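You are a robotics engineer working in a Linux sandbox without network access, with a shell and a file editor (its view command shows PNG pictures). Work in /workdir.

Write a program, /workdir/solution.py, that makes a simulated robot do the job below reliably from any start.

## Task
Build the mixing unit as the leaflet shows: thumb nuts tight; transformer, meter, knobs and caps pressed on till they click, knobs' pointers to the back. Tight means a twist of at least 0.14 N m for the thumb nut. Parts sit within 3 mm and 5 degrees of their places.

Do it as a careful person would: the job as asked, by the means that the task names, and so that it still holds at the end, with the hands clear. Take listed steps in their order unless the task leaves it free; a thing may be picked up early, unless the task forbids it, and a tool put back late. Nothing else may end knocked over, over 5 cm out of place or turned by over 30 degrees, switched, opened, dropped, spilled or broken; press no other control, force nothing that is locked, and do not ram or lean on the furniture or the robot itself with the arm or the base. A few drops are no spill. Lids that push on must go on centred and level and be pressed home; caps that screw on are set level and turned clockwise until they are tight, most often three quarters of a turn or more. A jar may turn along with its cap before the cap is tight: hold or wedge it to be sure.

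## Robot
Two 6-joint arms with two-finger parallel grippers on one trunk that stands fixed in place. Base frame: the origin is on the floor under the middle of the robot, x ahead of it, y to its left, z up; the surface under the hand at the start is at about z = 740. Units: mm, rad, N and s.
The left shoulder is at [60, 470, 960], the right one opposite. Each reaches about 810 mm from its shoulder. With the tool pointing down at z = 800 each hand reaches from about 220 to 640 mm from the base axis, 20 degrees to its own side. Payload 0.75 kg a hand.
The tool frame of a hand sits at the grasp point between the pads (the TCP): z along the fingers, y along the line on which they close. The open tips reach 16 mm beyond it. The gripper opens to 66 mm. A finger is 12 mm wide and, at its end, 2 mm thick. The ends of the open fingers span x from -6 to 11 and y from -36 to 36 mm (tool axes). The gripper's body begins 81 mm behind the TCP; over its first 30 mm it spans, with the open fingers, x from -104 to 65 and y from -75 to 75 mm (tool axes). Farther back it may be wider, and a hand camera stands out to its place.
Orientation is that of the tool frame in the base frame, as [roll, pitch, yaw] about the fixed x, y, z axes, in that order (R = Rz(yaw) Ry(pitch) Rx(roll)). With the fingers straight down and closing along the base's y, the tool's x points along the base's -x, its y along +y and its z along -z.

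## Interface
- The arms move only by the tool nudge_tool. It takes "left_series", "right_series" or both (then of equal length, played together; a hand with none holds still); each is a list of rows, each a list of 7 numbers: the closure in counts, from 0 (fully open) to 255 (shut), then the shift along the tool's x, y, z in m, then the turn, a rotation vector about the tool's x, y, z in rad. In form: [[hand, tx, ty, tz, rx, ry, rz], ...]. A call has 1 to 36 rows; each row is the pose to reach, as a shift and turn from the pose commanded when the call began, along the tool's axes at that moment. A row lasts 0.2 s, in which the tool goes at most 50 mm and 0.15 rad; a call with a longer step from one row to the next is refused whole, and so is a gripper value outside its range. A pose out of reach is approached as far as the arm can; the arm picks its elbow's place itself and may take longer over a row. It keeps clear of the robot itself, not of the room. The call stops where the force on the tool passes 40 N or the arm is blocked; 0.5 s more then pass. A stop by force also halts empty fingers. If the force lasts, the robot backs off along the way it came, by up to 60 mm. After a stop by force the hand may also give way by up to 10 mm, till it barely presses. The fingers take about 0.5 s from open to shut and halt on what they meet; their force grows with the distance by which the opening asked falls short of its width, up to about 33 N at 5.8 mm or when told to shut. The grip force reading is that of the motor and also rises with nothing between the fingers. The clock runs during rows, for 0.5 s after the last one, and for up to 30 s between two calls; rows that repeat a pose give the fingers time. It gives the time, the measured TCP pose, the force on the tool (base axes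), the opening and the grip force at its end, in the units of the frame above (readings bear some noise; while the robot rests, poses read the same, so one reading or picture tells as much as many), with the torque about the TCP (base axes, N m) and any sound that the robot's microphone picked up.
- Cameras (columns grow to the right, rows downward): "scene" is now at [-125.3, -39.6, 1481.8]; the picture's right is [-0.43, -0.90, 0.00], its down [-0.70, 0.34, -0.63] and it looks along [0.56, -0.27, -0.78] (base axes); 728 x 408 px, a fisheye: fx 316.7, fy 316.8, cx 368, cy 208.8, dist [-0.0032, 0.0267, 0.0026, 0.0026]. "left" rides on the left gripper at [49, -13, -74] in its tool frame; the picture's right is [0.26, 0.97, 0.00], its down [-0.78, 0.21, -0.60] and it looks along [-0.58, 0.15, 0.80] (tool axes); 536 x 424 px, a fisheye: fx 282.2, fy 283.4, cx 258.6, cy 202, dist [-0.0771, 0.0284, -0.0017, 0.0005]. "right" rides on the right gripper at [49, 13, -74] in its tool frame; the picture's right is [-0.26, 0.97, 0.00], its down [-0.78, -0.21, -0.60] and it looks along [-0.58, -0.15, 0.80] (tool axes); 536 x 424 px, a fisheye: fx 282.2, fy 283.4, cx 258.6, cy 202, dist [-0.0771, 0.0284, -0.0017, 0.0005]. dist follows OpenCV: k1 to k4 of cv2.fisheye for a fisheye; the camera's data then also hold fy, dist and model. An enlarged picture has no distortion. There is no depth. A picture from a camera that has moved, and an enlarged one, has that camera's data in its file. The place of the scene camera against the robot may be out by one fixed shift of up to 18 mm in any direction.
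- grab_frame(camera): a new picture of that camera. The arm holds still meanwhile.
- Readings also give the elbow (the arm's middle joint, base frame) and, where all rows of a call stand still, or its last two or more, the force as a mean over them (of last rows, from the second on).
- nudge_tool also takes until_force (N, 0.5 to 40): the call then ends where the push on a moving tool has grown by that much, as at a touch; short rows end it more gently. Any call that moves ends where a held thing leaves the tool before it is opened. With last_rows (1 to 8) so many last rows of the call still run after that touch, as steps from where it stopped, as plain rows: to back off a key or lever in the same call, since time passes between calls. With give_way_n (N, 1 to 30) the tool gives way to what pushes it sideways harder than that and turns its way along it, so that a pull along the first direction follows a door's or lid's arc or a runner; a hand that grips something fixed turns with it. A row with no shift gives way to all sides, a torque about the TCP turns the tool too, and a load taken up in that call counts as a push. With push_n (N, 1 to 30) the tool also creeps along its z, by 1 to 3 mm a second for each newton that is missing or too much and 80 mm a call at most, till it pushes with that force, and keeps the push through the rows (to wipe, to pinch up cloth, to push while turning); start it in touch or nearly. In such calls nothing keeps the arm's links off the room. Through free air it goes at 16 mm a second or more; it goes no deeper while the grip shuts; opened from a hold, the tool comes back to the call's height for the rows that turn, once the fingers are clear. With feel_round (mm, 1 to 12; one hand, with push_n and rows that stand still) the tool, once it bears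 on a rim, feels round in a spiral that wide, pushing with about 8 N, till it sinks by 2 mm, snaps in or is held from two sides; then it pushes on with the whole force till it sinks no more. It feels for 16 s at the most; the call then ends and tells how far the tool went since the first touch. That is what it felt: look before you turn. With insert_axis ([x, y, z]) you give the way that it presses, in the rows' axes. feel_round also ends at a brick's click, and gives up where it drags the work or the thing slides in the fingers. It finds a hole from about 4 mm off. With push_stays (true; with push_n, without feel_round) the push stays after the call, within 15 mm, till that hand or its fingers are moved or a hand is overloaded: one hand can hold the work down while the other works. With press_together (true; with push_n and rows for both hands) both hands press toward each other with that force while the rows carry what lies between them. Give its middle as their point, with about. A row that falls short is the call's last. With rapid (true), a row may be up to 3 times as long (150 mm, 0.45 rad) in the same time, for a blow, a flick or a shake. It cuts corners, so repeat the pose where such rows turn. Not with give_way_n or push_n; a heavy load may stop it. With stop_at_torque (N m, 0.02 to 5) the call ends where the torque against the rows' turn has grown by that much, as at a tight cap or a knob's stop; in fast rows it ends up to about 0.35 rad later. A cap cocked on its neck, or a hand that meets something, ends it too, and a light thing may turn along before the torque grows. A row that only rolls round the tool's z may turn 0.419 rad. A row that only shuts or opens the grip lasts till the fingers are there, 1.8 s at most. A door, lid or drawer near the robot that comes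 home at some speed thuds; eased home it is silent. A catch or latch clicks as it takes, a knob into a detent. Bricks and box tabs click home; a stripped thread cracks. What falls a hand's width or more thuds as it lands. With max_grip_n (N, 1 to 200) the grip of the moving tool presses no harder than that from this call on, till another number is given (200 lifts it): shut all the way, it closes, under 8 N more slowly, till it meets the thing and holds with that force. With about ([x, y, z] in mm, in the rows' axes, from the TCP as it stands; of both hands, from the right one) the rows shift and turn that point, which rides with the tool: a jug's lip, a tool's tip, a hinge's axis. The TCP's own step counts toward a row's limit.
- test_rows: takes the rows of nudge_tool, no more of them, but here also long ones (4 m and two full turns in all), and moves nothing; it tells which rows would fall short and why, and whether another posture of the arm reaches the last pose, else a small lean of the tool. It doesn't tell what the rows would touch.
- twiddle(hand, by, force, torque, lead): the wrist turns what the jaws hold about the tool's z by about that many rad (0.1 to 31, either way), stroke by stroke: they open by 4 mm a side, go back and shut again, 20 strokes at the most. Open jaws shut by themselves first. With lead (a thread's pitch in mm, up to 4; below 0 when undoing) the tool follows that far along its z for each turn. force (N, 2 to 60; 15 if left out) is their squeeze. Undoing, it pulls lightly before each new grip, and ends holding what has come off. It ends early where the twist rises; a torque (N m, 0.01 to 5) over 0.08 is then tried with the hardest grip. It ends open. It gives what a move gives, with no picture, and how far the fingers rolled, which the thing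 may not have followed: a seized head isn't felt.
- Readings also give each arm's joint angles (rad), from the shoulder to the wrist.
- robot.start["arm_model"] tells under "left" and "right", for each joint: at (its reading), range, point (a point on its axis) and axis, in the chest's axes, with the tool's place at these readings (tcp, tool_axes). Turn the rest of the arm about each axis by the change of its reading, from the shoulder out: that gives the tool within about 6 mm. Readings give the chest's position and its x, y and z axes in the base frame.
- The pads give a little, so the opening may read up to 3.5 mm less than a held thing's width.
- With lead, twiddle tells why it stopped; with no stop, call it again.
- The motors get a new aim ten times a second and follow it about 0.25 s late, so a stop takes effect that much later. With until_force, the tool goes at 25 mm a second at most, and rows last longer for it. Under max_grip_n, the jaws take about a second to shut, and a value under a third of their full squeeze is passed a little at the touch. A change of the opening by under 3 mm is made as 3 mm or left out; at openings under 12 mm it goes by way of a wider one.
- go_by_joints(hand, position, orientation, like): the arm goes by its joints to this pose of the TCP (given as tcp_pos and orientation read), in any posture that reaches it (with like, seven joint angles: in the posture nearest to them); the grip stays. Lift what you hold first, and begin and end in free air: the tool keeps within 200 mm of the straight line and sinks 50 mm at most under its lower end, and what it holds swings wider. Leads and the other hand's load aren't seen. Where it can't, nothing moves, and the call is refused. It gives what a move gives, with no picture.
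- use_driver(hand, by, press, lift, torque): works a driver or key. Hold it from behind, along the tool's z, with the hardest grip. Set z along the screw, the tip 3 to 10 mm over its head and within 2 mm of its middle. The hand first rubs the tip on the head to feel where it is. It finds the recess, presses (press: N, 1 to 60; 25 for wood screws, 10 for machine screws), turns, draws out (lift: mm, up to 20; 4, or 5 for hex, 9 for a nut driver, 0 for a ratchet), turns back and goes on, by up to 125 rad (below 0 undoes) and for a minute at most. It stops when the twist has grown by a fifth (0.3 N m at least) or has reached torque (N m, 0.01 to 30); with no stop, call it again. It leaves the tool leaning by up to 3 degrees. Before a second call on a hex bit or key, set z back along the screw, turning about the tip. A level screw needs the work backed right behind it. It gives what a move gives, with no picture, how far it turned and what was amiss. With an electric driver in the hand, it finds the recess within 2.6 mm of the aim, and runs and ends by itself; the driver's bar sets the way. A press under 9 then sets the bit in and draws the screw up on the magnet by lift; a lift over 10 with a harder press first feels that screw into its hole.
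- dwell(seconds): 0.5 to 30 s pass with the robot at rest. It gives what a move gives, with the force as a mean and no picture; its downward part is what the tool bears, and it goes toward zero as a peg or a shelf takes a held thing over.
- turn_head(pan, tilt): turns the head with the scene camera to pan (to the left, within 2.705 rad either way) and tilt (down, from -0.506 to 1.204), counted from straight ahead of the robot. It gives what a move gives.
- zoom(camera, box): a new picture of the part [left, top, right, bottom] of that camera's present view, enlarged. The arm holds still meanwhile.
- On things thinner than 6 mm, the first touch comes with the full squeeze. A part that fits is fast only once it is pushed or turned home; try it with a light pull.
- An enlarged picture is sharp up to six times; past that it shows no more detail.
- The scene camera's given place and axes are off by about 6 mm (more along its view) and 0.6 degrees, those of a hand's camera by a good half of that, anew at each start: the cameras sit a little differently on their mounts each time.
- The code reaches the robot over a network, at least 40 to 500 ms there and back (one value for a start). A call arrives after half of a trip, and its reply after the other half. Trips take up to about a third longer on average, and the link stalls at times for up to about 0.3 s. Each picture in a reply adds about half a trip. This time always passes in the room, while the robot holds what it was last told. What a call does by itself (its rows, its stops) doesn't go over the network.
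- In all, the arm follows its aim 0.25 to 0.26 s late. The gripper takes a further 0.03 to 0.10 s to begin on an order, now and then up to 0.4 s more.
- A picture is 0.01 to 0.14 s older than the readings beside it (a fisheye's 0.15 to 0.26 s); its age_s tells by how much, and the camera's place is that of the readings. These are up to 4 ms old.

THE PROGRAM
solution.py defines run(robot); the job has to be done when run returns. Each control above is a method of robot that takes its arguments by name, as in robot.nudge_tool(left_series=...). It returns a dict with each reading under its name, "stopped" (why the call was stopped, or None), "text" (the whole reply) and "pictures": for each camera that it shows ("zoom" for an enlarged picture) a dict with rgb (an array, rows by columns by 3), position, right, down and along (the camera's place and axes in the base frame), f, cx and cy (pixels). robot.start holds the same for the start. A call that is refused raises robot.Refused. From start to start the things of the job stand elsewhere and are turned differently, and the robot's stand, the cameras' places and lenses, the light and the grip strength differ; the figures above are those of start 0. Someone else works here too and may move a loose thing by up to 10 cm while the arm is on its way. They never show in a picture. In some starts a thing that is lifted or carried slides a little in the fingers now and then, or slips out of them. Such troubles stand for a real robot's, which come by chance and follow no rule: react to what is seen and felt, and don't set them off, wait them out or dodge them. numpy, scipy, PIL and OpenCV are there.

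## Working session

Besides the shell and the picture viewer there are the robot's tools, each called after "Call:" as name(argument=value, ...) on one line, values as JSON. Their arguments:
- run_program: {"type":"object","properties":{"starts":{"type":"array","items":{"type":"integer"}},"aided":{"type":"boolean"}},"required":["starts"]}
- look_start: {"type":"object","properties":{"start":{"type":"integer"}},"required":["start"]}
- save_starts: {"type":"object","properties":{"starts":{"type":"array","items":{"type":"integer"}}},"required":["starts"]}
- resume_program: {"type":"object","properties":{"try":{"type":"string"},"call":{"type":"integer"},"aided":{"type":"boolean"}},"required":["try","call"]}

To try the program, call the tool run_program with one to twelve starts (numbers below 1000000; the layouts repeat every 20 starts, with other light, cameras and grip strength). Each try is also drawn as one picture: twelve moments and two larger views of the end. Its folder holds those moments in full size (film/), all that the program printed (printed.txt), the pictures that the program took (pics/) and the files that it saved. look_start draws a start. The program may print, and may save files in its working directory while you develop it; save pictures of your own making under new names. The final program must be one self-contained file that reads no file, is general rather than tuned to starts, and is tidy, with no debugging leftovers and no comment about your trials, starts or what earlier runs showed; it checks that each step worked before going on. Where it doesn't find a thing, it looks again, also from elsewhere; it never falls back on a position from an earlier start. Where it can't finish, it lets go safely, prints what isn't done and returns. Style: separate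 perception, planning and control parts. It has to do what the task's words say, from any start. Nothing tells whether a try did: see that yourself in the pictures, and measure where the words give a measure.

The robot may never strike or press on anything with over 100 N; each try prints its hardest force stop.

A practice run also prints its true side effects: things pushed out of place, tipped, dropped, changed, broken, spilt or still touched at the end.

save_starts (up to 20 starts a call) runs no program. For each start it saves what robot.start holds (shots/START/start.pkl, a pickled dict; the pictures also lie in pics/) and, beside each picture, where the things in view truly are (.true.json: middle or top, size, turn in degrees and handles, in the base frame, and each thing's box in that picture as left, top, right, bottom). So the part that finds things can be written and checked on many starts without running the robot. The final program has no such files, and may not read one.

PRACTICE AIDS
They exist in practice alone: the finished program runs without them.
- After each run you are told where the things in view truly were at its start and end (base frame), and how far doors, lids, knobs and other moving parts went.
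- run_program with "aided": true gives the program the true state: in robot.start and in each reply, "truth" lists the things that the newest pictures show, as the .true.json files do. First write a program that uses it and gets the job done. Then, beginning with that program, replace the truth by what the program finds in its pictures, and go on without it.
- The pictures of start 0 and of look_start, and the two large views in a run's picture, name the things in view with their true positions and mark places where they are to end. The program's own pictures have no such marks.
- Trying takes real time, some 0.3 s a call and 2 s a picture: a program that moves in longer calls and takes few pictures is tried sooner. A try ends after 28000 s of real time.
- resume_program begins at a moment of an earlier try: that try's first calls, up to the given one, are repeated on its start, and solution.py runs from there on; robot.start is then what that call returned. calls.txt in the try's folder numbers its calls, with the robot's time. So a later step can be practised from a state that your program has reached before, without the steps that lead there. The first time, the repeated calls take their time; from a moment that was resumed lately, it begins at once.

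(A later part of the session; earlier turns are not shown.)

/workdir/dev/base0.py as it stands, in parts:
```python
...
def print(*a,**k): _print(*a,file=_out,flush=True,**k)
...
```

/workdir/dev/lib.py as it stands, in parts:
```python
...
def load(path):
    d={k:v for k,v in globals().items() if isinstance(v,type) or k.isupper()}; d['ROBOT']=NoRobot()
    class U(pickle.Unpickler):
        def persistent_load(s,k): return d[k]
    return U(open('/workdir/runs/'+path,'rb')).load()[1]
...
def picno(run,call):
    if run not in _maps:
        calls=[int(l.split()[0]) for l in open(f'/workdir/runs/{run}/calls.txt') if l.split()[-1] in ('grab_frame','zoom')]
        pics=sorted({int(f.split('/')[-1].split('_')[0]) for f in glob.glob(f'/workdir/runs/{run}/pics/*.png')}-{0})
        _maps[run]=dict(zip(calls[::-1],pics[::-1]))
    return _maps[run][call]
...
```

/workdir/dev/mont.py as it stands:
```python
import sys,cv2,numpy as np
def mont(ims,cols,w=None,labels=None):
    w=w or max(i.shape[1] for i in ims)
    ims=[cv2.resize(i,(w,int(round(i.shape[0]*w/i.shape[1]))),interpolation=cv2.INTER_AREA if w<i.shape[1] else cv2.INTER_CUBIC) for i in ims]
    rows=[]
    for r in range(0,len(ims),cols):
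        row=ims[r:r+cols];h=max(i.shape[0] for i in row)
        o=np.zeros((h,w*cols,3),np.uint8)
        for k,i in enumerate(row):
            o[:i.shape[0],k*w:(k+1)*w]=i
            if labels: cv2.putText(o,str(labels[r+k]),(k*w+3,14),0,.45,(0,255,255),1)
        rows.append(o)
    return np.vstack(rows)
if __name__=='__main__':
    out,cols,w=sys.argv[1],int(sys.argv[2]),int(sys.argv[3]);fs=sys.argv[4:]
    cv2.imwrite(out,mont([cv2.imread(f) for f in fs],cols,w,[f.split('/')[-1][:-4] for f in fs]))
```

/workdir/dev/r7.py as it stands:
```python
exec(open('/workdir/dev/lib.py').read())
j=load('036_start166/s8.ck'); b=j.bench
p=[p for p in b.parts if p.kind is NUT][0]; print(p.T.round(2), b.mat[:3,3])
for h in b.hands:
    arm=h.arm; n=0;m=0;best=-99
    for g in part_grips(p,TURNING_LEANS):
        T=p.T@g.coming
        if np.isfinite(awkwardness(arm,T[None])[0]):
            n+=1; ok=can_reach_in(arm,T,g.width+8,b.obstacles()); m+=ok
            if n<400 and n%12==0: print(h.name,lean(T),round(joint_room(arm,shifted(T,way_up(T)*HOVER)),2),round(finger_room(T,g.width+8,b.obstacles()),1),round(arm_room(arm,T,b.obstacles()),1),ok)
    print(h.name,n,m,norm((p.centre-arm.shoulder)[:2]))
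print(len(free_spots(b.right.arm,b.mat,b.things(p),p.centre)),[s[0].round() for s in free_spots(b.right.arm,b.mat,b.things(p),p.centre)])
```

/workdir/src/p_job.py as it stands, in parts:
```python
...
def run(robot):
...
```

```bash
cd /workdir && cat src/c_things.py src/j_parts.py
```

```text
# =====================================================================================
# The kit, the hand and the workplace. In a thing's own frame x points to the back,
# y to the left and z up, from the middle of its underside.
# =====================================================================================

TABLE_TOP = 740.0
MAT_TOP = 748.0
MAT_SIZE = (339.0, 878.5)
TABLE_AREA = ((-215.0, -482.0), (160.0, 512.0))
CHANNELS = {"red": 80.0, "yellow": 44.0, "green": 8.0, "blue": -28.0}
GAIN_X = 22.0
MASTER_AT = (-40.0, -74.0)
METER_AT = (28.0, -74.0)
TRANSFORMER_AT = (58.0, 26.0)
FADER_X = -38.0
TANG_X = dict(zip(CHANNELS, (-46.1, -30.1, -52.1, -36.1)))
STUDS = [(77.0, 117.0), (-77.0, -117.0), (77.0, -117.0), (-77.0, 117.0)]
PEGS = [(66.0, 97.0), (66.0, -97.0), (-66.0, 97.0)]
POTS = [(GAIN_X, y) for y in CHANNELS.values()] + [MASTER_AT]
BOARD_LEVEL, PEG_TOP, PANEL_LEVEL, STUD_TOP = 11.3, 17.0, 43.0, 55.0
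CASE_RIM, BOARD_THICKNESS, PANEL_THICKNESS = 42.3, 1.6, 2.5
SHAFT_TOP, TANG_TOP = 46.5, 47.5


def mat_shape():
    s = Shape(8.0)
    s.box(0, 0, TABLE_TOP - MAT_TOP, 0, *MAT_SIZE, edges="tb")
    return s


def case_shape(step=2.5):
    s = Shape(step)
    a, b, wall, top, floor = 89.7, 129.6, 2.3, CASE_RIM, 5.6
    s.box(0, 0, 0, floor, 2 * a, 2 * b, edges="")
    for j in (1, -1):
        s.box(0, j * (b - wall / 2), 0, top, 2 * a, wall, edges="")
        s.box(j * (a - wall / 2), 0, 0, top, wall, 2 * b, edges="")
        for i in (1, -1):
            s.line((i * a, j * b, 3), (i * a, j * b, top))
            s.cylinder(i * 66, j * 97, floor, BOARD_LEVEL, 11.7, edges="tb")
    for x, y in STUDS:
        s.cylinder(x, y, floor, PANEL_LEVEL, 10.3, edges="ts")
        s.cylinder(x, y, PANEL_LEVEL, STUD_TOP - 1, 4.9, edges="ts")
        s.circle(x, y, STUD_TOP, 3.0)
    for x, y in PEGS:
        s.cylinder(x, y, BOARD_LEVEL, PEG_TOP - 1, 5.9, edges="s")
        s.circle(x, y, PEG_TOP, 5.0)
    s.rectangle(0, 0, top, 2 * a, 2 * b)
    s.rectangle(0, 0, top, 2 * (a - wall), 2 * (b - wall))
    s.rectangle(0, 0, floor, 2 * (a - wall), 2 * (b - wall), weight=0.3)
    s.rectangle(0, 0, 3.3, 2 * a, 2 * b, weight=0.3)
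    s.loop([(-a - 0.3, y, z) for y, z in ((60, 16.1), (-60, 16.1), (-60, 31), (60, 31))], facing=-EX)
    return s


def board_shape(step=2.5):
    s = Shape(step)
    z = BOARD_THICKNESS
    s.box(0, 0, 0, z, 150, 210, edges="t")
    for x, y in PEGS:
        s.circle(x, y, z, 7.2, facing=EZ)
    for x, y in POTS:
        s.box(x, y, z, 16.6, 15.7, 15.7)
        s.cylinder(x, y, 16.6, 34.9, 8.1)
        s.cylinder(x, y, 34.9, SHAFT_TOP - 1, 5.7)
        s.circle(x, y, SHAFT_TOP, 3.7)
    for colour, y in CHANNELS.items():
        s.box(FADER_X, y, z, 18.6, 59.7, 11.7)
        s.box(TANG_X[colour], y, 18.6, 38.7, 11.9, 2.1, edges="ts")
        s.box(TANG_X[colour], y, 38.7, TANG_TOP - 1.5, 5.7, 2.1, edges="sb")
        s.rectangle(TANG_X[colour], y, TANG_TOP, 4.0, 2.0)
        s.cylinder(4, y - 12, z, 11, 5.5)
    s.cylinder(*TRANSFORMER_AT, z, 8.4, 28.8, edges="tb")
    s.circle(*TRANSFORMER_AT, 8.4, 22.6)
    x, y = METER_AT
    a, b, wall, slit = 15.3, 19.3, 2.8, 5.1
    for j in (1, -1):
        s.box(x, y + j * (b - wall / 2), z, 9.1, 2 * a, wall, edges="")
        for i in (1, -1):
            s.box(x + i * (a - wall / 2), y + j * (b + slit) / 2, z, 9.1, wall, b - slit, edges="")
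        for level in (z, 9.1):
            s.loop([(x + u, y + j * v, level) for u, v in (
                (a, slit), (a, b), (-a, b), (-a, slit), (wall - a, slit), (wall - a, b - wall),
                (a - wall, b - wall), (a - wall, slit))])
    return s


def panel_shape():
    s = Shape(2.5)
    z = PANEL_THICKNESS
    s.box(0, 0, 0, z, 180, 260, edges="t")
    for x, y in STUDS:
        s.circle(x, y, z, 5.9, facing=EZ)
    for x, y in POTS:
        s.circle(x, y, z, 10.2, facing=EZ)
    for y in CHANNELS.values():
        s.rectangle(-40, y, z, 51.8, 4.6, facing=EZ)
        s.rectangle(50.4, y - 0.27, z, 14, 28, facing=EZ)
        s.rectangle(-75.75, y - 0.27, z, 8.3, 28, facing=EZ)
    s.rectangle(*METER_AT, z, 26.5, 34.5, facing=EZ)
    for y in (117, -117):
        s.box(0, y, 28.5, 36.5, 72, 8, edges="")
        for x in (32, -32):
            s.cylinder(x, y, z, 28.5, 8, edges="s")
    return s


def room_shape():
    """The table, the door jamb on its left and the leaning leaflet, in the frame of the mat."""
    s = Shape(1.0)
    s.box(0, 0, -500, TABLE_TOP - MAT_TOP, 2000, 2000, edges="")
    s.box(0, 0, -500, 0, *MAT_SIZE, edges="")
    s.box(462, 618, -500, 1500, 1000, 160, edges="")
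    for low in range(0, 280, 40):
        s.box(284 + 0.4 * low, 0, low, low + 40, 200, 440, edges="")
    return s


def stand_shape():
    s = Shape(1.0)
    s.box(-200, 0, 0, 835, 790, 1400, edges="")
    return s


MAT, CASE, BOARD, PANEL = mat_shape(), case_shape(), board_shape(), panel_shape()
ROOM, STAND = room_shape(), stand_shape()


class Kind:
    """A kind of small part.

    Its plain body, a box or a cylinder from the height low to the top, is what a search looks for. The whole
    shape then tells which way round the part is; a turn by period about its axis leaves it as it was.
    """

    def __init__(self, name, size, colours, period, add_details, is_round=True, low=0.0):
        self.name, self.colours, self.period, self.is_round, self.low = name, colours, period, is_round, low
        self.size = np.array(size, float)
        self.height = size[2]
        self.middle = np.array([0, 0, (low + self.height) / 2])
        self.plain, self.shape = Shape(1.5), Shape(0.8)
        if not period:
            add_details(self.plain, size[0], self.height)
        elif is_round:
            self.plain.cylinder(0, 0, 0, self.height, size[0])
        else:
            self.plain.box(0, 0, 0, self.height, *size[:2])
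        add_details(self.shape, size[0], self.height)
        spins = np.arange(0, period, 5 * DEG if is_round else np.pi) if period else [0]
        self.turns = np.array([[turned(np.eye(4), rx(flip) @ rz(spin), self.middle) for spin in spins]
                               for flip in (0, np.pi)])
        self.skin = self.shape.edge_points(EX * 1e3)[::2]

    def resting_turns(self):
        """How the plain body may lie on a level top, up to a turn about the upright."""
        turns = [np.eye(3), rx(np.pi / 2)] + [ry(np.pi / 2)] * (not self.is_round)
        return turns + [R @ rx(np.pi) for R in turns] * (self.low > 0)


def nut_details(s, diameter, top):
    s.cylinder(0, 0, 3.9, top, diameter)
    s.cylinder(0, 0, 0, 3.9, 14.4)
    for z, facing in ((top, EZ), (0, -EZ)):
        s.circle(0, 0, z, 5.5, facing=facing)
        s.mark(grid([-4, 4], [-4, 0, 4], [z]), z * EZ, facing)


def transformer_details(s, diameter, top):
    s.cylinder(0, 0, 1.5, top - 1, diameter, edges="ts", weight=0.6)
    s.circle(0, 0, 1.5, diameter, facing=EZ, weight=0.4)
    s.cylinder(0, 0, top - 1, top, diameter - 2, edges="t")
    s.cylinder(0, 0, 0, 1.5, diameter - 2.5, edges="")
    s.circle(0, 0, 0, diameter - 2.5, facing=-EZ)


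def knob_details(s, diameter, top):
    r = diameter / 2
    s.cylinder(0, 0, 0, top - 1, diameter)
    s.cylinder(0, 0, top - 1, top, diameter - 2, edges="t", weight=0.7)
    s.circle(0, 0, 0, 6.7, facing=-EZ)
    s.rectangle((r - 1) / 2, 0, top + 0.3, r - 1, 2.2, facing=EZ, weight=2.0)
    pointer, stripe = grid(np.linspace(2, r - 2.5, 4), [0], [top]), grid([r], [0], np.linspace(5, 13, 3))
    for side in (1, -1):
        s.line((r + 0.2, side * 1.1, 2), (r + 0.2, side * 1.1, top - 2), facing=EX)
        s.mark(pointer, pointer + side * 2.5 * EY, EZ)
        s.mark(stripe, stripe @ rz(side * 3 / r), EX)


def cap_details(s, length, top):
    s.box(0, 0, 0, 9.8, length, 15, edges="sb")
    s.rectangle(0, 0, 9.8, length, 15, weight=0.6)
    s.box(0, 0, 9.8, top - 0.3, length - 0.3, 14.5, edges="ts")
    s.rectangle(0, 0, top + 0.2, 2.1, 13, facing=EZ, weight=2.0)
    s.rectangle(0, 0, 0, 7.2, 3.5, facing=-EZ, weight=0.5)
    stripe = grid([0], np.linspace(-5, 5, 4), [top])
    for side in (1, -1):
        s.mark(stripe, stripe + side * 3 * EX, EZ)


def meter_details(s, depth, top):
    s.box(0, 0, 0.3, top - 0.4, depth, 31.4, edges="sb")
    s.rectangle(0, 0, top - 0.4, depth, 31.4, weight=0.5)
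    s.rectangle(2, 0, top + 0.1, 16.6, 28.9, facing=EZ, weight=2.0)
    across = np.linspace(-12, 12, 12)
    s.mark(grid([8], across, [top]), grid([-9.2], across, [top]), EZ)


NUT = Kind("thumb nut", (21.55, 21.55, 13), ("orange", "yellow"), 0, nut_details, low=4)
TRANSFORMER = Kind("transformer", (21.85, 21.85, 24), ("orange", "yellow"), 0, transformer_details)
METER = Kind("meter", (23.4, 31.4, 33.8), ("black", "orange", "yellow"), 2 * np.pi, meter_details, is_round=False)
MASTER = Kind("master knob", (27.8, 27.8, 17), ("black",), 2 * np.pi, knob_details)
KNOB = Kind("gain knob", (19.85, 19.85, 17), tuple(CHANNELS), 2 * np.pi, knob_details)
CAP = Kind("fader cap", (21.6, 15, 15), tuple(CHANNELS), np.pi, cap_details, is_round=False)
KINDS = (NUT, TRANSFORMER, METER, MASTER, KNOB, CAP)


ON_BOARD, ON_PANEL = BOARD_LEVEL + BOARD_THICKNESS, PANEL_LEVEL + PANEL_THICKNESS


class Seat:
    """The place of a part on the unit. The part meets it entry mm higher up."""

    def __init__(self, kind, colour, at, level, top):
        self.kind, self.colour = kind, colour
        self.place = pose(p=(*at, level))
        self.entry = top - level
        self.name = f"{colour} {kind.name}" if colour else kind.name

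    def takes(self, part):
        return part.kind is self.kind and self.colour in (None, part.colour)

    def shape_on(self, unit_shape):
        """The unit's shape with only the edges round this seat, of the case or the board that bears it."""
        bearer = Shape(0.7)
        bearer.add(*((case_shape(0.7), (0, 0, 0)) if self.kind is NUT else (board_shape(0.7), (0, 0, BOARD_LEVEL))))
        away = np.abs(bearer.rows[:, :2] - self.place[:2, 3])
        bearer.rows[(away > self.kind.size[:2] / 2 + 4).any(1), 10] *= 0.2
        s = copy.copy(unit_shape)
        s.step = bearer.step
        s.rows = bearer.rows[(away < 45).all(1) & (bearer.rows[:, 2] > min(self.place[2, 3], ON_PANEL) + 0.3)]
        return s


BOARD_SEATS = [Seat(METER, None, METER_AT, ON_BOARD, BOARD_LEVEL + 9.1),
               Seat(TRANSFORMER, None, TRANSFORMER_AT, ON_BOARD, BOARD_LEVEL + 8.4)]
NUT_SEATS = [Seat(NUT, None, at, ON_PANEL, STUD_TOP) for at in STUDS]
KNOB_SEATS = [Seat(KNOB if colour else MASTER, colour, at, ON_PANEL + 2, BOARD_LEVEL + SHAFT_TOP)
              for colour, at in zip([None, *CHANNELS], POTS[-1:] + POTS)]
CAP_SEATS = [Seat(CAP, colour, (TANG_X[colour], y), ON_PANEL + 3, BOARD_LEVEL + TANG_TOP)
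             for colour, y in CHANNELS.items()]

TIP = 17.5
PAD = np.array([3.0, 0.0, TIP])
FULL_OPENING, TAPER = 66.0, 0.099


def finger_point(side, opening, x, z, outward=0.0):
    """A point on or behind the inner face of a finger, in the tool's frame."""
    return np.array([x - 0.75 + 0.0043 * z, side * (opening / 2 + 0.14 + TAPER * (16 - z) + 0.008 * x + outward), z])


def finger_blocks(side, opening):
    """The corners of two convex blocks that enclose a finger."""
    tip = [(9.1, TIP, 0), (-1, TIP, 0), (9.1, TIP, 1.6), (-1, TIP, 1.6)]
    waist = [(18.3, -30, 0), (-17.6, -30, 0), (18.3, -30, 18.4), (-17.6, -30, 12)]
    root = [(28, -46, 0), (28, -46, 18), (-25, -50, 0), (22, -81, 0), (22, -81, 18), (-25, -81, 0), (-25, -81, 18)]
    return [np.array([finger_point(side, opening, *c) for c in corners]) for corners in (tip + waist, waist + root)]


def fingers_shape(opening):
    s = Shape(1.0)
    for side in (1, -1):
        def at(*place):
            return finger_point(side, opening, *place)
        inward = -side * EY
        s.line(at(9.09, 17.97), at(-1, 17.88), facing=inward)
        s.line(at(-1, 17.88), at(-24.5, -50), facing=inward)
        s.line(at(2.82, 0.1), at(-13.8, -48), facing=inward)
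        s.line(at(2.82, 0.1), at(9.9, -36), facing=inward)
        s.line(at(9.09, 17.97), at(18.3, -30), facing=inward, weight=0.3)
        s.line(at(9.09, 17.97, 1.57), at(15.54, -15.6, 13.35), weight=0.5)
    return s


def hand_shape(opening):
    """What the hand hides from its own camera."""
    s = Shape(1.0)
    for side in (1, -1):
        for corners in finger_blocks(side, opening):
            s.block(corners)
    s.box(-45, 0, -130, -72, 130, 150, edges="")
    return s


# =====================================================================================
# Perception: finding the small parts, and telling what they are and how they lie
# =====================================================================================

HUES = {"red": (-70, 11), "orange": (11, 37), "yellow": (37, 80), "green": (80, 180), "blue": (180, 290)}
STEEP = 50 * DEG


class Part:
    """A small part as last seen. Its margins tell how sure it is which end is its top, and where it points."""

    inspected = False

    def __init__(self, kind, colour, T, score=0.0, merit=0.0):
        self.kind, self.colour, self.T, self.score, self.merit = kind, colour, T, score, merit
        self.shape = kind.shape
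        self.end_margin = self.spin_margin = 0.0

    @property
    def centre(self):
        return apply(self.T, self.kind.middle)

    @property
    def tilt(self):
        return angle_between(self.T[:3, 2], EZ)

    @property
    def period(self):
        """The turn about its axis that makes no odds; that is any turn for a round part that lies on its side."""
        return 0 if self.kind.is_round and self.tilt > STEEP else self.kind.period

    @property
    def is_sure(self):
        return self.score > 0.68 and self.merit > 45

    @property
    def top_margin(self):
        """How sure it is which end is its top; the meter has to show its dial for that."""
        return self.spin_margin / 2 if self.kind is METER else self.end_margin

    @property
    def name(self):
        return f"{self.colour} {self.kind.name}" if self.kind in (KNOB, CAP) else self.kind.name


def beyond_mat(mat, points):
    """How far points lie outside the mat's edges, along its length and its width."""
    return np.abs(apply(inv(mat), points)[..., :2]) - np.array(MAT_SIZE) / 2


def room_on_table(mat, points):
    """How far points lie inside the area in which parts may be."""
    local = apply(inv(mat), points)[..., :2]
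    return np.minimum(local - TABLE_AREA[0], TABLE_AREA[1] - local).min(-1)


def ground_level(mat, points, margin=0.0):
    return np.where(beyond_mat(mat, points).max(-1) < margin, MAT_TOP, TABLE_TOP)


def settled(kind, T, eye, mat):
    """The pose, slid along the line of sight, at which a part rests on the mat or the table."""
    ray = unit(eye - apply(T, kind.middle))
    for _ in range(2):
        skin = apply(T, kind.skin)
        T = shifted(T, ray * (ground_level(mat, skin, -2.0) - skin[:, 2]).max() / ray[2])
    return T


def resting_turns(kind, mat, point):
    """The turns in which a part may rest at a point: level, or slanting from an edge of the mat nearby."""
    level = [rz(yaw) @ R for R in kind.resting_turns()
             for yaw in np.arange(0, np.pi, 12 * DEG)[:1 if kind.is_round and abs(R[2, 2]) > 0.5 else None]]
    turns = list(level)
    side = np.sign(apply(inv(mat), point))
    for axis, beyond in enumerate(beyond_mat(mat, point)):
        if -6 < beyond < 22:
            edge = np.cross(EZ, side[axis] * mat[:3, axis])
            turns += [rot(edge * slant * DEG) @ R for slant in (18, 38) for R in level]
    return turns


def colour_at(picture, kind, T):
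    """The name of the colour that a part shows on its upper side."""
    top = np.r_[apply(T, kind.middle)[:2], apply(T, kind.skin)[:, 2].max() - 1]
    spots = top + grid(*[np.linspace(-5, 5, 7)] * 2, [0])
    rgb = np.median(picture.sample(picture.project(spots)), 0)
    hue = cv2.cvtColor(rgb[None, None], cv2.COLOR_RGB2HSV)[0, 0, 0]
    name = next(name for name, (low, high) in HUES.items() if (hue - low) % 360 < high - low)
    richness = np.ptp(rgb) / (rgb.max() + 1)
    if richness < 0.28:
        return "black" if rgb.max() < 190 else "yellow"
    return "black" if richness < 0.52 and rgb.max() < 150 and name in ("red", "orange") else name


def mark_evidence(shape, poses, picture):
    """For each pose, how many of the shape's marks show, less those that should show and do not."""
    light, dark, facing = (np.array([shape.marks[:, i] @ T[:3, :3].T + T[:3, 3] * (i < 2) for T in poses])
                           for i in range(3))
    squareness = np.clip(5 * (unit(picture.camera[:3, 3] - light) * facing).sum(2) - 0.7, 0, 1)
    squareness *= picture.sees(light.reshape(-1, 3)).reshape(squareness.shape)
    light, dark = (picture.sample(picture.project(spots)).min(2) for spots in (light, dark))
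    contrast = (light - dark) / (light + dark + 20)
    return 3 * (squareness * (np.clip(contrast / 0.1 - 1, -1, 1) + 0.2 * contrast)).sum(1)


def evidence(shape, T, picture):
    """The length in mm of the shape's edges that a picture shows, less a share of those that it lacks."""
    outline = Outline(shape, T, picture)
    if not len(outline.index):
        return 0.0
    outline.find_edges(3)
    found = outline.misfit(T, 3.0)[1]
    worth = (1 - CHANCE) * found * np.maximum(outline.weights, 1) - CHANCE * (1 - found) * outline.weights
    return worth @ outline.lengths + mark_evidence(shape, [T], picture)[0]


def both_ends(kind, T, picture):
    """For either end as the top: the spin that suits the marks best, and by what margin."""
    ends = []
    for turns in kind.turns:
        merits = mark_evidence(kind.shape, T @ turns, picture)
        best = turns[merits.argmax()]
        others = turns[:, :3, 0] @ best[:3, 0] < 0.85
        ends.append((T @ best, merits.max() - merits[others].max(initial=-99)))
    return ends


def rough_poses(kind, view, point, mat, reach):
    """The poses near a point at which the plain body of a part lies best on edges."""
    steps = np.linspace(-reach, reach, 23) * view.scale
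    shifts = grid(steps, steps)
    found = []
    for R in resting_turns(kind, mat, point):
        T = settled(kind, pose(R, point - R @ kind.middle), view.camera[:3, 3], mat)
        outline = Outline(kind.plain, T, view)
        if len(outline.index) > 10:
            scores = outline.shift_scores(shifts)
            aside = turn_onto(view.rays(view.centre), view.rays(view.centre + shifts[scores.argmax()]))
            found.append((scores.max(), turned(T, aside, view.camera[:3, 3])))
    return [T for _, T in sorted(found, key=lambda item: -item[0])[:12] if colour_at(view, kind, T) in kind.colours]


def refined(kind, T, view, mat, shape):
    T = settled(kind, T, view.camera[:3, 3], mat)
    lean = 0.004 if abs(T[2, 2]) > 0.9995 else 0.1
    return fit_edges(shape, T, [view], [3, 3, 0.7, lean, lean, 0.2], (6, 4, 3), apply(T, kind.middle))


def as_part(kind, T, view, mat):
    """The part whose plain body lies at T, the right way round."""
    parts = []
    for start, spin_margin in both_ends(kind, T, view):
        fit = refined(kind, start, view, mat, kind.shape)
        parts.append(Part(kind, colour_at(view, kind, fit.T), fit.T, fit.score, evidence(kind.shape, fit.T, view)))
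        parts[-1].spin_margin = spin_margin
        parts[-1].merit -= 12 * (fit.T[2, 2] < -0.6)
    other, part = sorted(parts, key=lambda part: part.merit)
    part.end_margin = part.merit - other.merit
    return part


def recognise(picture, point, mat, kinds, expected=None):
    """The part of one of these kinds that lies near a point, or None. In doubt it is of the expected kind."""
    view = Cutout(picture, point, 92, 3.0)
    bodies = []
    for kind in kinds:
        for T in distinct(rough_poses(kind, view, point, mat, 0.5 * kind.size.max() - 1), 4, 4, 0.45):
            T = refined(kind, T, view, mat, kind.plain).T
            bodies.append((evidence(kind.plain, T, view) + 12 * (kind is expected), kind, T))
    bodies.sort(key=lambda body: -body[0])
    parts = []
    for kind in kinds:
        keep, spare = (4, 55) if kind is METER else (2, 25)
        poses = [T for merit, other, T in bodies if other is kind and merit > bodies[0][0] - spare]
        parts += [as_part(kind, T, view, mat) for T in distinct(poses, keep, 2, 0.2)]
    return max((part for part in parts if part.colour in part.kind.colours and room_on_table(mat, part.centre) > 5),
               key=lambda part: part.merit + 12 * (part.kind is expected), default=None)


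def nearest_turn(period, T, like):
    """Of the poses in which a part looks as it does at T, the one that is turned most like another."""
    if not period:
        return pose(turn_onto(like[:3, 2], T[:3, 2]) @ like[:3, :3], T[:3, 3])
    return min((T @ pose(rz(spin)) for spin in np.arange(0, 6.28, period)), key=lambda P: gap(P, like)[1])


def track(kind, T, picture, sigma, reach):
    """The fit of a part that is within reach mm of a pose, with the same end up."""
    middle = apply(T, kind.middle)
    view = Cutout(picture, middle, 2 * reach + 1.6 * kind.size.max(), 4.5)
    rolls = (0.0,) if kind.is_round else (0.0, 0.2, -0.2)
    found = locate(kind.plain, T, [view], sigma, reach * view.scale, rolls, middle).T
    if kind.period == 2 * np.pi:
        turns = found @ kind.turns[0]
        merits = mark_evidence(kind.shape, turns, view)
        found = turns[merits.argmax()] if merits.max() > max(merits[0] + 3, 8) else found
    prior = pose(found[:3, :3], middle - found[:3, :3] @ kind.middle)
    return fit_edges(kind.shape, found, [view], sigma, (6, 4, 3), middle, prior)


def spots_in(picture, mat, cell=2.0):
    """Places on the table at which something stands out from both the row and the column that it lies in."""
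    xs, ys = np.arange(-270, 230, cell), np.arange(-540, 600, cell)
    plan = apply(mat, grid(xs, ys, [6])).reshape(len(ys), len(xs), 3)
    pixels = picture.project(plan)
    view = picture.sample(pixels, picture.even)
    oddness = np.minimum(*(np.linalg.norm(view - np.median([np.roll(view, 5 * k, axis) for k in range(-5, 6)], 0), axis=2)
                           for axis in (0, 1)))
    oddness = cv2.GaussianBlur(np.clip(oddness - 12, 0, 50) * picture.inside(pixels), (0, 0), 6 / cell)
    peaks = (oddness == cv2.dilate(oddness, np.ones((9, 9)))) & (oddness > 7)
    points = plan[peaks][np.argsort(-oddness[peaks])]
    return points[(room_on_table(mat, points) > 0) & picture.sees(points + EZ * 6)]


def fit_seat(shape, T, picture, point):
    """The fit of the edges round a seat, which has a little play in the unit at T."""
    fits = [fit_edges(shape, shifted(T, start), [picture], [0.7, 0.7, 0.15, 1e-4, 1e-4, 1e-4], (5, 4, 3), point, T)
            for start in grid([-0.9, 0, 0.9], [-0.9, 0, 0.9], [0])]
    return max(fits, key=lambda fit: fit.score - 0.03 * gap(fit.T, T)[0] ** 2)
```

```bash
cd /workdir && ls runs/036_start171 | head -30; python3 dev/r7.py 2>&1 | tail -30; grep -n "stroke\|tighten" runs/036_start171/out.txt | cut -c1-260 | head -50
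```

```text
calls.txt
film
film.png
out.txt
ov
pics
printed.txt
s0.ck
s1.ck
s10.ck
s11.ck
s12.ck
s13.ck
s14.ck
s15.ck
s16.ck
s17.ck
s18.ck
s19.ck
s2.ck
s3.ck
s4.ck
s5.ck
s6.ck
s7.ck
s8.ck
s9.ck
solution.py
[[  1.    -0.     0.03 509.67]
 [ -0.03  -0.     1.    95.79]
 [ -0.    -1.    -0.   750.62]
 [  0.     0.     0.     1.  ]] [ 460.09 -345.62  748.1 ]
left 34 0.35 4.0 -89.3 False
left 56 0.26 2.4 -108.1 False
left 41 0.29 3.9 -108.1 False
left 27 0.26 3.9 -75.9 False
left 56 0.08 -6.6 -13.0 False
left 39 -0.19 0.6 -61.3 False
left 51 0.28 1.3 -93.8 False
left 38 0.18 1.9 -75.8 False
left 23 0.29 3.1 -72.5 False
left 27 0.14 2.6 7.0 False
left 34 0.35 4.1 -93.7 False
left 56 0.25 -2.7 -111.4 False
left 41 0.29 3.9 -110.7 False
left 27 0.26 3.9 -80.6 False
left 56 0.23 -8.3 -14.2 False
left 39 -0.06 0.4 -4.4 False
left 51 0.29 0.8 -91.4 False
left 38 0.18 1.5 -70.4 False
left 23 0.31 2.9 -29.4 False
left 27 0.11 2.1 30.0 False
left 240 0 589.023328999894
right 56 0.06 -8.3 -14.2 False
right 20 0 724.0626601239879
7 [array([414., -16., 748.]), array([384.,   4., 748.]), array([444., -46., 748.]), array([474., -76., 748.]), array([384., -36., 748.]), array([354.,  24., 748.]), array([414., -66., 748.])]
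179:[357 591s]    stroke 0.91 [ 1.07  0.05 -0.29] 5.5 False [-0.06, 0.05, 0.04] 20.7 2.7
183:[367 624s]    stroke 0.89 [ 1.39  0.14 -0.87] 5.5 False [-0.08, 0.0, 0.04] 20.4 2.7
187:[378 653s]    stroke 0.91 [ 1.75 -0.46 -1.48] 5.5 False [-0.03, 0.03, 0.05] 19.5 2.7
191:[388 689s]    stroke 0.89 [ 2.32 -1.09 -2.11] 5.5 False [-0.03, -0.07, 0.05] 19.5 2.7
195:[398 730s]    stroke 0.9 [-0.22  0.18 -2.69] 5.5 False [0.03, -0.13, 0.04] 19.5 2.7
199:[408 765s]    stroke 0.88 [-1.35  0.61 -3.55] 5.5 False [-0.09, 0.23, 0.04] 19.5 2.7
204:[419 800s]    stroke 0.88 [-1.21  0.4  -4.08] 5.5 True [-0.04, -0.01, -0.08] 19.5 1.9
208:[431 817s]    tighten [0.0, 0.2, 0.28, 0.29]
248:[511 921s]    stroke 0.89 [ 0.97 -0.46 -0.06] 5.5 False [0.04, -0.02, 0.0] 19.5 2.7
252:[521 945s]    stroke 0.91 [ 0.91 -0.83 -0.73] 5.5 False [0.05, -0.12, 0.0] 19.5 2.7
255:[530 972s]    stroke 0.9 [ 0.25 -0.77 -1.49] 5.5 False [-0.17, 0.02, -0.01] 19.5 2.7
258:[539 998s]    stroke 0.91 [ 0.54 -1.81 -2.3 ] 5.5 False [-0.12, -0.1, 0.04] 19.5 2.7
261:[548 1031s]    stroke 0.9 [ 0.56 -2.12 -3.3 ] 5.5 False [-0.11, -0.13, 0.04] 19.5 2.7
264:[557 1059s]    stroke 0.87 [ 1.   -2.75 -3.55] 5.5 False [0.16, -0.1, -0.01] 19.5 2.7
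269:[566 1074s]    stroke 0.89 [ 0.83 -3.19 -4.51] 5.5 True [0.13, -0.14, -0.04] 19.5 -2.4
271:[585 1119s]    tighten [0.0, 0.02, -0.03, 0.02, -0.02, 0.01, 0.01, 0.03, 0.02, 0.0, 0.04, 0.03, 0.03]
272:[587 1135s]    stroke 0.88 [ 1.47 -4.06 -4.66] 4.9 False [0.0, 0.06, 0.04] 19.2 2.6
277:[596 1147s]    stroke 0.92 [-2.65 -3.98 -4.76] 5.5 True [0.09, 0.03, -0.03] 19.6 -2.6
279:[609 1171s]    tighten [0.0, -0.03, -0.11, 0.1, 0.19, 0.31, 0.29]
326:[710 1307s]    stroke 0.94 [ 0.83 -0.37 -0.95] 5.5 False [0.16, -0.03, -0.01] 19.5 2.7
330:[720 1334s]    stroke 0.91 [ 0.84 -0.77 -1.29] 5.5 False [-0.03, 0.0, 0.07] 19.5 2.7
333:[729 1356s]    stroke 0.93 [ 0.52 -1.39 -1.76] 5.5 False [0.01, 0.02, 0.03] 19.5 2.7
337:[739 1388s]    stroke 0.93 [ 0.22 -1.83 -2.67] 5.5 False [-0.04, 0.05, 0.06] 19.5 2.7
341:[749 1424s]    stroke 0.92 [ 0.03 -2.41 -3.03] 5.5 False [-0.11, 0.05, 0.01] 19.5 2.7
346:[759 1439s]    stroke 0.91 [-0.06 -2.68 -4.04] 5.5 True [-0.04, -0.02, -0.02] 19.5 -1.9
350:[780 1485s]    tighten [0.0, 0.0, 0.06, 0.04, 0.04, 0.03, 0.05, 0.03, 0.0, 0.02, 0.0, -0.01, 0.02]
351:[782 1506s]    stroke 0.89 [-0.2  -3.26 -4.15] 4.9 False [-0.05, 0.0, 0.03] 19.5 2.7
355:[792 1543s]    stroke 0.9 [-0.69 -3.68 -4.76] 5.5 False [0.09, 0.01, 0.34] 20.2 2.7
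360:[802 1562s]    stroke 0.9 [-2.02 -4.94 -5.46] 5.5 True [0.06, -0.07, -0.02] 0.0 -0.1
370:[827 1598s]    tighten [0.0, 0.28, 0.27]
405:[905 1701s]    stroke 0.9 [ 1.31  0.14 -0.21] 5.5 False [-0.02, -0.11, 0.08] 19.2 2.7
409:[915 1729s]    stroke 0.9 [ 0.38 -0.42 -0.72] 5.5 False [0.19, -0.1, 0.01] 19.5 2.7
413:[925 1757s]    stroke 0.9 [-0.25 -0.87 -1.58] 5.5 False [-0.08, 0.06, 0.0] 19.5 2.7
417:[935 1789s]    stroke 0.91 [-0.63 -1.26 -2.15] 5.5 False [0.16, -0.07, 0.02] 19.5 2.7
420:[944 1823s]    stroke 0.87 [-0.57 -1.76 -3.09] 5.5 False [0.11, -0.08, 0.0] 19.5 2.7
424:[955 1860s]    stroke 0.85 [-0.77 -2.35 -3.42] 5.5 False [0.14, -0.02, 0.0] 19.5 2.7
429:[965 1894s]    stroke 0.91 [-0.91 -2.89 -4.58] 5.5 True [0.03, -0.02, -0.16] 19.5 2.4
432:[989 1950s]    tighten [0.0, 0.15, 0.24, 0.15, 0.13, 0.13, 0.05, 0.08, 0.0, -0.01, -0.05, 0.01, 0.15, 0.23, 0.21, 0.28, 0.27]
```

View /workdir/start0/pics/000_scene.png

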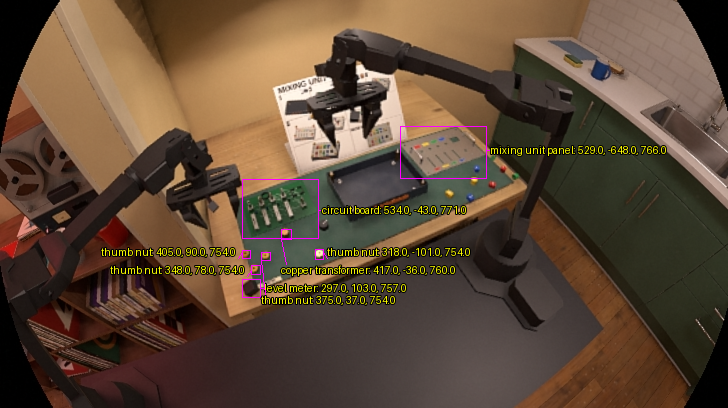

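```bash
cd /workdir && grep -n "STEP\|TROUBLE\|relay\|parts\|view \|put \|>>" runs/036_start166/out.txt | cut -c1-330 | sed -n 1,200p | awk 'NR<8 || /STEP 9/{f=1} NR<8||f' | head -50; grep -n "relay thumb\|put " runs/036_start166/out.txt | cut -c1-200
```

```text
7:[17 65s] parts [('red fader cap', [382.0, -657.0, 755.0], 0), ('blue fader cap', [296.0, -543.0, 756.0], 0), ('blue gain knob', [343.0, -603.0, 756.0], 0), ('green gain knob', [306.0, -676.0, 757.0], 0), ('yellow gain knob', [391.0, -532.0, 756.0], 0), ('master knob', [387.0, -176.0, 757.0], 1), ('thumb nut', [381.0, 51.0, 757
8:[17 65s] STEP 0 the left hand's calibration
13:[62 131s] parts [('red fader cap', [382.0, -657.0, 755.0], 0), ('blue fader cap', [296.0, -543.0, 756.0], 0), ('blue gain knob', [343.0, -603.0, 756.0], 0), ('green gain knob', [306.0, -676.0, 757.0], 0), ('yellow gain knob', [391.0, -532.0, 756.0], 0), ('master knob', [387.0, -176.0, 757.0], 1), ('thumb nut', [381.0, 51.0, 7
18:[62 142s] STEP 1 the right hand's calibration
23:[106 201s] parts [('red fader cap', [382.0, -657.0, 755.0], 0), ('blue fader cap', [296.0, -543.0, 756.0], 0), ('blue gain knob', [343.0, -603.0, 756.0], 0), ('green gain knob', [306.0, -676.0, 757.0], 0), ('yellow gain knob', [391.0, -532.0, 756.0], 0), ('master knob', [387.0, -176.0, 757.0], 1), ('thumb nut', [381.0, 51.0, 
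28:[106 207s] STEP 2 the board
55:[138 266s] STEP 3 the meter at [ 28. -74.]
57:[143 275s]     view left ('meter', 0.93, 95, array([445.6,  98.4, 756.8]), 107, 3, 0)
58:[147 280s]     view left ('meter', 0.88, 186, array([445.8,  98.1, 757. ]), 106, 94, 41)
59:[147 280s] relay meter left 5.56 [9, 20] [399.23  10.24 759.78] 6.123233995736766e-17
64:[162 301s]     put [-1.83  2.71  0.38  8.53  1.41 -2.59]
65:[168 308s]     view left ('meter', 0.8, 141, array([392.7,  -4.9, 758.6]), 89, 32, 0)
66:[172 313s]     view left ('meter', 0.94, 92, array([392.1,  -4.4, 760. ]), 91, 19, 0)
67:[176 319s]     view left ('meter', 0.95, 220, array([392.1,  -3.6, 759. ]), 89, 130, 78)
68:[180 327s]     view left ('meter', 0.49, 16, array([375.1,  78.2, 765.3]), 94, 62, 0)
69:[184 332s]     view left ('thumb nut', 0.87, 80, array([372.7, -57.3, 756.3]), 0, 67, 120)
70:[184 332s] relay meter right 2.05 [33, 42] [366.68  11.04 750.61] 0.9702957262759965
76:[201 354s]     put [-1.17 -0.92  0.21 -2.15  3.28  8.72]
77:[208 362s]     view right ('meter', 0.88, 203, array([365.8,   9.4, 765.1]), 0, 120, 79)
100:[239 401s]    >> nudge_tool heard: snap
105:[243 405s] STEP 4 the transformer at [58. 26.]
107:[248 411s]     view right ('transformer', 0.89, 86, array([296.5, -15. , 760.3]), 0, 57, 99)
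123:[271 444s]    >> nudge_tool heard: snap
128:[275 449s] STEP 5 the panel
154:[306 500s] STEP 6 the thumb nut at [ 77. 117.]
211:[383 592s]    >> nudge_tool stopped in row 10 (right hand): the torque grew by the amount asked; the commanded pose is now the measured one
223:[424 701s]    >> nudge_tool stopped in row 5 (right hand): the torque grew by the amount asked; the commanded pose is now the measured one
247:[496 907s]    >> nudge_tool stopped in row 24 (right hand): the held thing left the tool; the commanded pose is now the measured one
249:[496 907s] TROUBLE the fingers have slipped off the thumb nut
251:[504 921s] parts [('red fader cap', [382.0, -657.0, 755.0], 0), ('blue fader cap', [296.0, -543.0, 756.0], 0), ('blue gain knob', [343.0, -603.0, 756.0], 0), ('green gain knob', [306.0, -676.0, 757.0], 0), ('yellow gain knob', [391.0, -532.0, 756.0], 0), ('master knob', [387.0, -176.0, 757.0], 1), ('thumb nut', [425.0, -55.0
262:[527 949s] STEP 7 the thumb nut at [ -77. -117.]
264:[532 953s]     view right ('thumb nut', 0.9, 83, array([424.8, -54.4, 756.5]), 0, 76, 119)
304:[627 1180s]    >> nudge_tool stopped in row 4 (right hand): the torque grew by the amount asked; the commanded pose is now the measured one
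313:[650 1216s] STEP 8 the thumb nut at [  77. -117.]
315:[654 1221s]     view right ('thumb nut', 0.9, 82, array([470.8,  51. , 756.4]), 0, 92, 119)
316:[654 1221s] relay thumb nut left 0.63 [12, 12] [383.97   4.14 748.08] 1.0
322:[670 1239s]     put [-2.88  5.57 -0.67 14.45 15.25 -0.29]
323:[677 1244s]     view left ('thumb nut', 0.87, 79, array([381.7,   9.4, 756.4]), 0, 74, 120)
369:[781 1520s]    >> nudge_tool stopped in row 3 (right hand): the torque grew by the amount asked; the commanded pose is now the measured one
375:[797 1543s] TROUBLE the thumb nut has seized before it is down
377:[804 1556s] parts [('red fader cap', [382.0, -657.0, 755.0], 0), ('blue fader cap', [296.0, -543.0, 756.0], 0), ('blue gain knob', [343.0, -603.0, 756.0], 0), ('green gain knob', [306.0, -676.0, 757.0], 0), ('yellow gain knob', [391.0, -532.0, 756.0], 0), ('master knob', [387.0, -176.0, 757.0], 1), ('thumb nut', [510.0, 104.
388:[829 1589s] STEP 9 the thumb nut at [-77. 117.]
390:[833 1597s]     view left ('thumb nut', 0.92, 59, array([509.9, 104.2, 749.8]), 90, 2, 99)
391:[837 1602s]     view left ('thumb nut', 0.8, 45, array([509.9, 104.7, 750. ]), 91, 4, 99)
392:[842 1609s]     view left ('thumb nut', 0.87, 84, array([509.9, 103.7, 750.1]), 90, 49, 104)
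393:[842 1610s] TROUBLE the thumb nut is out of reach
395:[849 1624s] parts [('red fader cap', [382.0, -657.0, 755.0], 0), ('blue fader cap', [296.0, -543.0, 756.0], 0), ('blue gain knob', [343.0, -603.0, 756.0], 0), ('green gain knob', [306.0, -676.0, 757.0], 0), ('yellow gain knob', [391.0, -532.0, 756.0], 0), ('master knob', [387.0, -176.0, 757.0], 1), ('master knob', [288.0, 29
397:[849 1625s] TROUBLE the thumb nut is out of reach
399:[854 1638s] parts [('red fader cap', [382.0, -657.0, 755.0], 0), ('blue fader cap', [296.0, -543.0, 756.0], 0), ('blue gain knob', [343.0, -603.0, 756.0], 0), ('green gain knob', [306.0, -676.0, 757.0], 0), ('yellow gain knob', [391.0, -532.0, 756.0], 0), ('master knob', [387.0, -176.0, 757.0], 1), ('master knob', [288.0, 29
401:[854 1640s] TROUBLE the thumb nut is out of reach
64:[162 301s]     put [-1.83  2.71  0.38  8.53  1.41 -2.59]
76:[201 354s]     put [-1.17 -0.92  0.21 -2.15  3.28  8.72]
316:[654 1221s] relay thumb nut left 0.63 [12, 12] [383.97   4.14 748.08] 1.0
322:[670 1239s]     put [-2.88  5.57 -0.67 14.45 15.25 -0.29]
```

```bash
cd /workdir && python3 - <<'E'
import re
for l in open('runs/036_start166/out.txt'):
    if ' parts [' in l:
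        print(l[:12], re.findall(r"\('(thumb nut|meter|master knob|transformer)', (\[[^\]]*\]), (\d+)", l))
E
python3 - <<'E'
import json,glob
d=json.load(open(glob.glob('/workdir/shots/6/pics/*scene.true.json')[0]))
print([(t['name'],t.get('centre') or t.get('middle')) for t in (d if isinstance(d,list) else d['things'])])
E
cat runs/036_start166/printed.txt | tail -5
```

```text
[17 65s] par [('master knob', '[387.0, -176.0, 757.0]', '1'), ('thumb nut', '[381.0, 51.0, 757.0]', '0'), ('thumb nut', '[425.0, -55.0, 756.0]', '0'), ('thumb nut', '[373.0, -58.0, 757.0]', '0'), ('meter', '[446.0, 98.0, 758.0]', '106'), ('transformer', '[297.0, -15.0, 760.0]', '0'), ('thumb nut', '[510.0, 104.0, 751.0]', '90')]
[62 131s] pa [('master knob', '[387.0, -176.0, 757.0]', '1'), ('thumb nut', '[381.0, 51.0, 757.0]', '0'), ('thumb nut', '[425.0, -55.0, 756.0]', '0'), ('thumb nut', '[373.0, -58.0, 757.0]', '0'), ('meter', '[446.0, 98.0, 758.0]', '106'), ('transformer', '[297.0, -15.0, 760.0]', '0'), ('thumb nut', '[510.0, 104.0, 751.0]', '90')]
[106 201s] p [('master knob', '[387.0, -176.0, 757.0]', '1'), ('thumb nut', '[381.0, 51.0, 757.0]', '0'), ('thumb nut', '[425.0, -55.0, 756.0]', '0'), ('thumb nut', '[373.0, -58.0, 757.0]', '0'), ('meter', '[446.0, 98.0, 758.0]', '106'), ('transformer', '[297.0, -15.0, 760.0]', '0'), ('thumb nut', '[510.0, 104.0, 751.0]', '90'), ('master knob', '[288.0, 29.0, 760.0]', '119')]
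[504 921s] p [('master knob', '[387.0, -176.0, 757.0]', '1'), ('thumb nut', '[425.0, -55.0, 756.0]', '0'), ('thumb nut', '[510.0, 104.0, 751.0]', '90'), ('master knob', '[288.0, 29.0, 760.0]', '119'), ('thumb nut', '[545.0, -232.0, 803.0]', '0'), ('thumb nut', '[471.0, 50.0, 757.0]', '0')]
[804 1556s]  [('master knob', '[387.0, -176.0, 757.0]', '1'), ('thumb nut', '[510.0, 104.0, 751.0]', '90'), ('master knob', '[288.0, 29.0, 760.0]', '119'), ('thumb nut', '[543.0, -471.0, 808.0]', '0')]
[849 1624s]  [('master knob', '[387.0, -176.0, 757.0]', '1'), ('master knob', '[288.0, 29.0, 760.0]', '119'), ('thumb nut', '[510.0, 104.0, 750.0]', '90')]
[854 1638s]  [('master knob', '[387.0, -176.0, 757.0]', '1'), ('master knob', '[288.0, 29.0, 760.0]', '119'), ('thumb nut', '[510.0, 104.0, 750.0]', '90')]
[859 1652s]  [('master knob', '[387.0, -176.0, 757.0]', '1'), ('master knob', '[288.0, 29.0, 760.0]', '119'), ('thumb nut', '[510.0, 104.0, 750.0]', '90')]
[864 1667s]  [('master knob', '[387.0, -176.0, 757.0]', '1'), ('master knob', '[288.0, 29.0, 760.0]', '119'), ('thumb nut', '[510.0, 104.0, 750.0]', '90')]
[869 1682s]  [('master knob', '[387.0, -176.0, 757.0]', '1'), ('master knob', '[288.0, 29.0, 760.0]', '119'), ('thumb nut', '[510.0, 104.0, 750.0]', '90')]
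[874 1693s]  [('master knob', '[387.0, -176.0, 757.0]', '1'), ('master knob', '[288.0, 29.0, 760.0]', '119'), ('thumb nut', '[510.0, 104.0, 750.0]', '90')]
[('circuit board', [534.0, -43.0, 771.0]), ('mixing unit panel', [529.0, -648.0, 766.0]), ('copper transformer', [296.0, -14.0, 760.0]), ('level meter', [445.0, 99.0, 758.0]), ('gain knob', [270.0, -790.0, 750.0]), ('fader cap', [379.0, -658.0, 755.0]), ('thumb nut', [424.0, -54.0, 754.0]), ('gain knob', [389.0, -533.0, 756.0]), ('fader cap', [404.0, -776.0, 755.0]), ('thumb nut', [510.0, 103.0, 750.0]), ('gain knob', [303.0, -677.0, 756.0]), ('fader cap', [384.0, -727.0, 755.0]), ('thumb nut', [372.0, -57.0, 754.0]), ('gain knob', [340.0, -604.0, 756.0]), ('fader cap', [294.0, -544.0, 755.0]), ('thumb nut', [381.0, 52.0, 754.0])]
Trouble: the thumb nut is out of reach.
Trouble: the thumb nut is out of reach.
Trouble: the thumb nut is out of reach.
Trouble: the thumb nut is out of reach.
Not done: the thumb nut at [-77. 117.] and the 10 steps after it.
```

```bash
cd /workdir && ls runs/036_start166/pics | head -12; ls runs/036_start166/ov | tail -5; python3 - <<'E'
exec(open('/workdir/dev/lib.py').read())
n=picno('036_start166',832); print(n)
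import glob
fs=[sorted(glob.glob('/workdir/runs/036_start166/pics/00[1-3]_scene.png'))[0], glob.glob(f'/workdir/runs/036_start166/pics/{n}_*.png')[0], glob.glob(f"/workdir/runs/036_start166/pics/{picno('036_start166',836)}_*.png")[0], glob.glob(f"/workdir/runs/036_start166/pics/{picno('036_start166',841)}_*.png")[0]]
print(fs)
import subprocess; subprocess.run(['python3','dev/mont.py','/tmp/r65.png','2','800',*fs])
E
```

```text
000_left.json
000_left.png
000_right.json
000_right.png
000_scene.json
000_scene.png
008_scene.json
008_scene.png
009_zoom.json
009_zoom.png
010_zoom.json
010_zoom.png
0828_sight.jpg
0829_mounted.jpg
0833_view.jpg
0837_view.jpg
0842_view.jpgTraceback (most recent call last):
  File "<stdin>", line 1, in <module>
  File "<string>", line 6, in <module>
ModuleNotFoundError: No module named 'mont'
```

View /tmp/r65.png

```text
The path /tmp/r65.png does not exist. Please provide a valid path.
```

```bash
cd /workdir && export PYTHONPATH=/workdir/dev; python3 - <<'E'
exec(open('/workdir/dev/lib.py').read())
import glob
fs=['/workdir/runs/036_start166/pics/008_scene.png']+[glob.glob(f"/workdir/runs/036_start166/pics/{picno('036_start166',c)}_*.png")[0] for c in (832,836,841)]
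print(fs)
import subprocess; subprocess.run(['python3','dev/mont.py','/tmp/r65.png','2','800',*fs])
E
```

```text
Traceback (most recent call last):
  File "<stdin>", line 1, in <module>
  File "<string>", line 4, in <module>
  File "/workdir/src/a_geometry.py", line 8, in <module>
    import cv2
ModuleNotFoundError: No module named 'cv2'
```

View /tmp/r65.png

```text
The path /tmp/r65.png does not exist. Please provide a valid path.
```

```bash
cd /workdir && sed -i '1a sys.path.insert(0,"/workdir/dev")' dev/lib.py && python3 - <<'E'
exec(open('/workdir/dev/lib.py').read())
import glob
fs=['/workdir/runs/036_start166/pics/008_scene.png']+[glob.glob(f"/workdir/runs/036_start166/pics/{picno('036_start166',c)}_*.png")[0] for c in (832,836,841)]
print(fs)
import subprocess; subprocess.run(['python3','dev/mont.py','/tmp/r65.png','2','800',*fs])
E
```

```text
['/workdir/runs/036_start166/pics/008_scene.png', '/workdir/runs/036_start166/pics/885_left.png', '/workdir/runs/036_start166/pics/889_left.png', '/workdir/runs/036_start166/pics/894_left.png']
```

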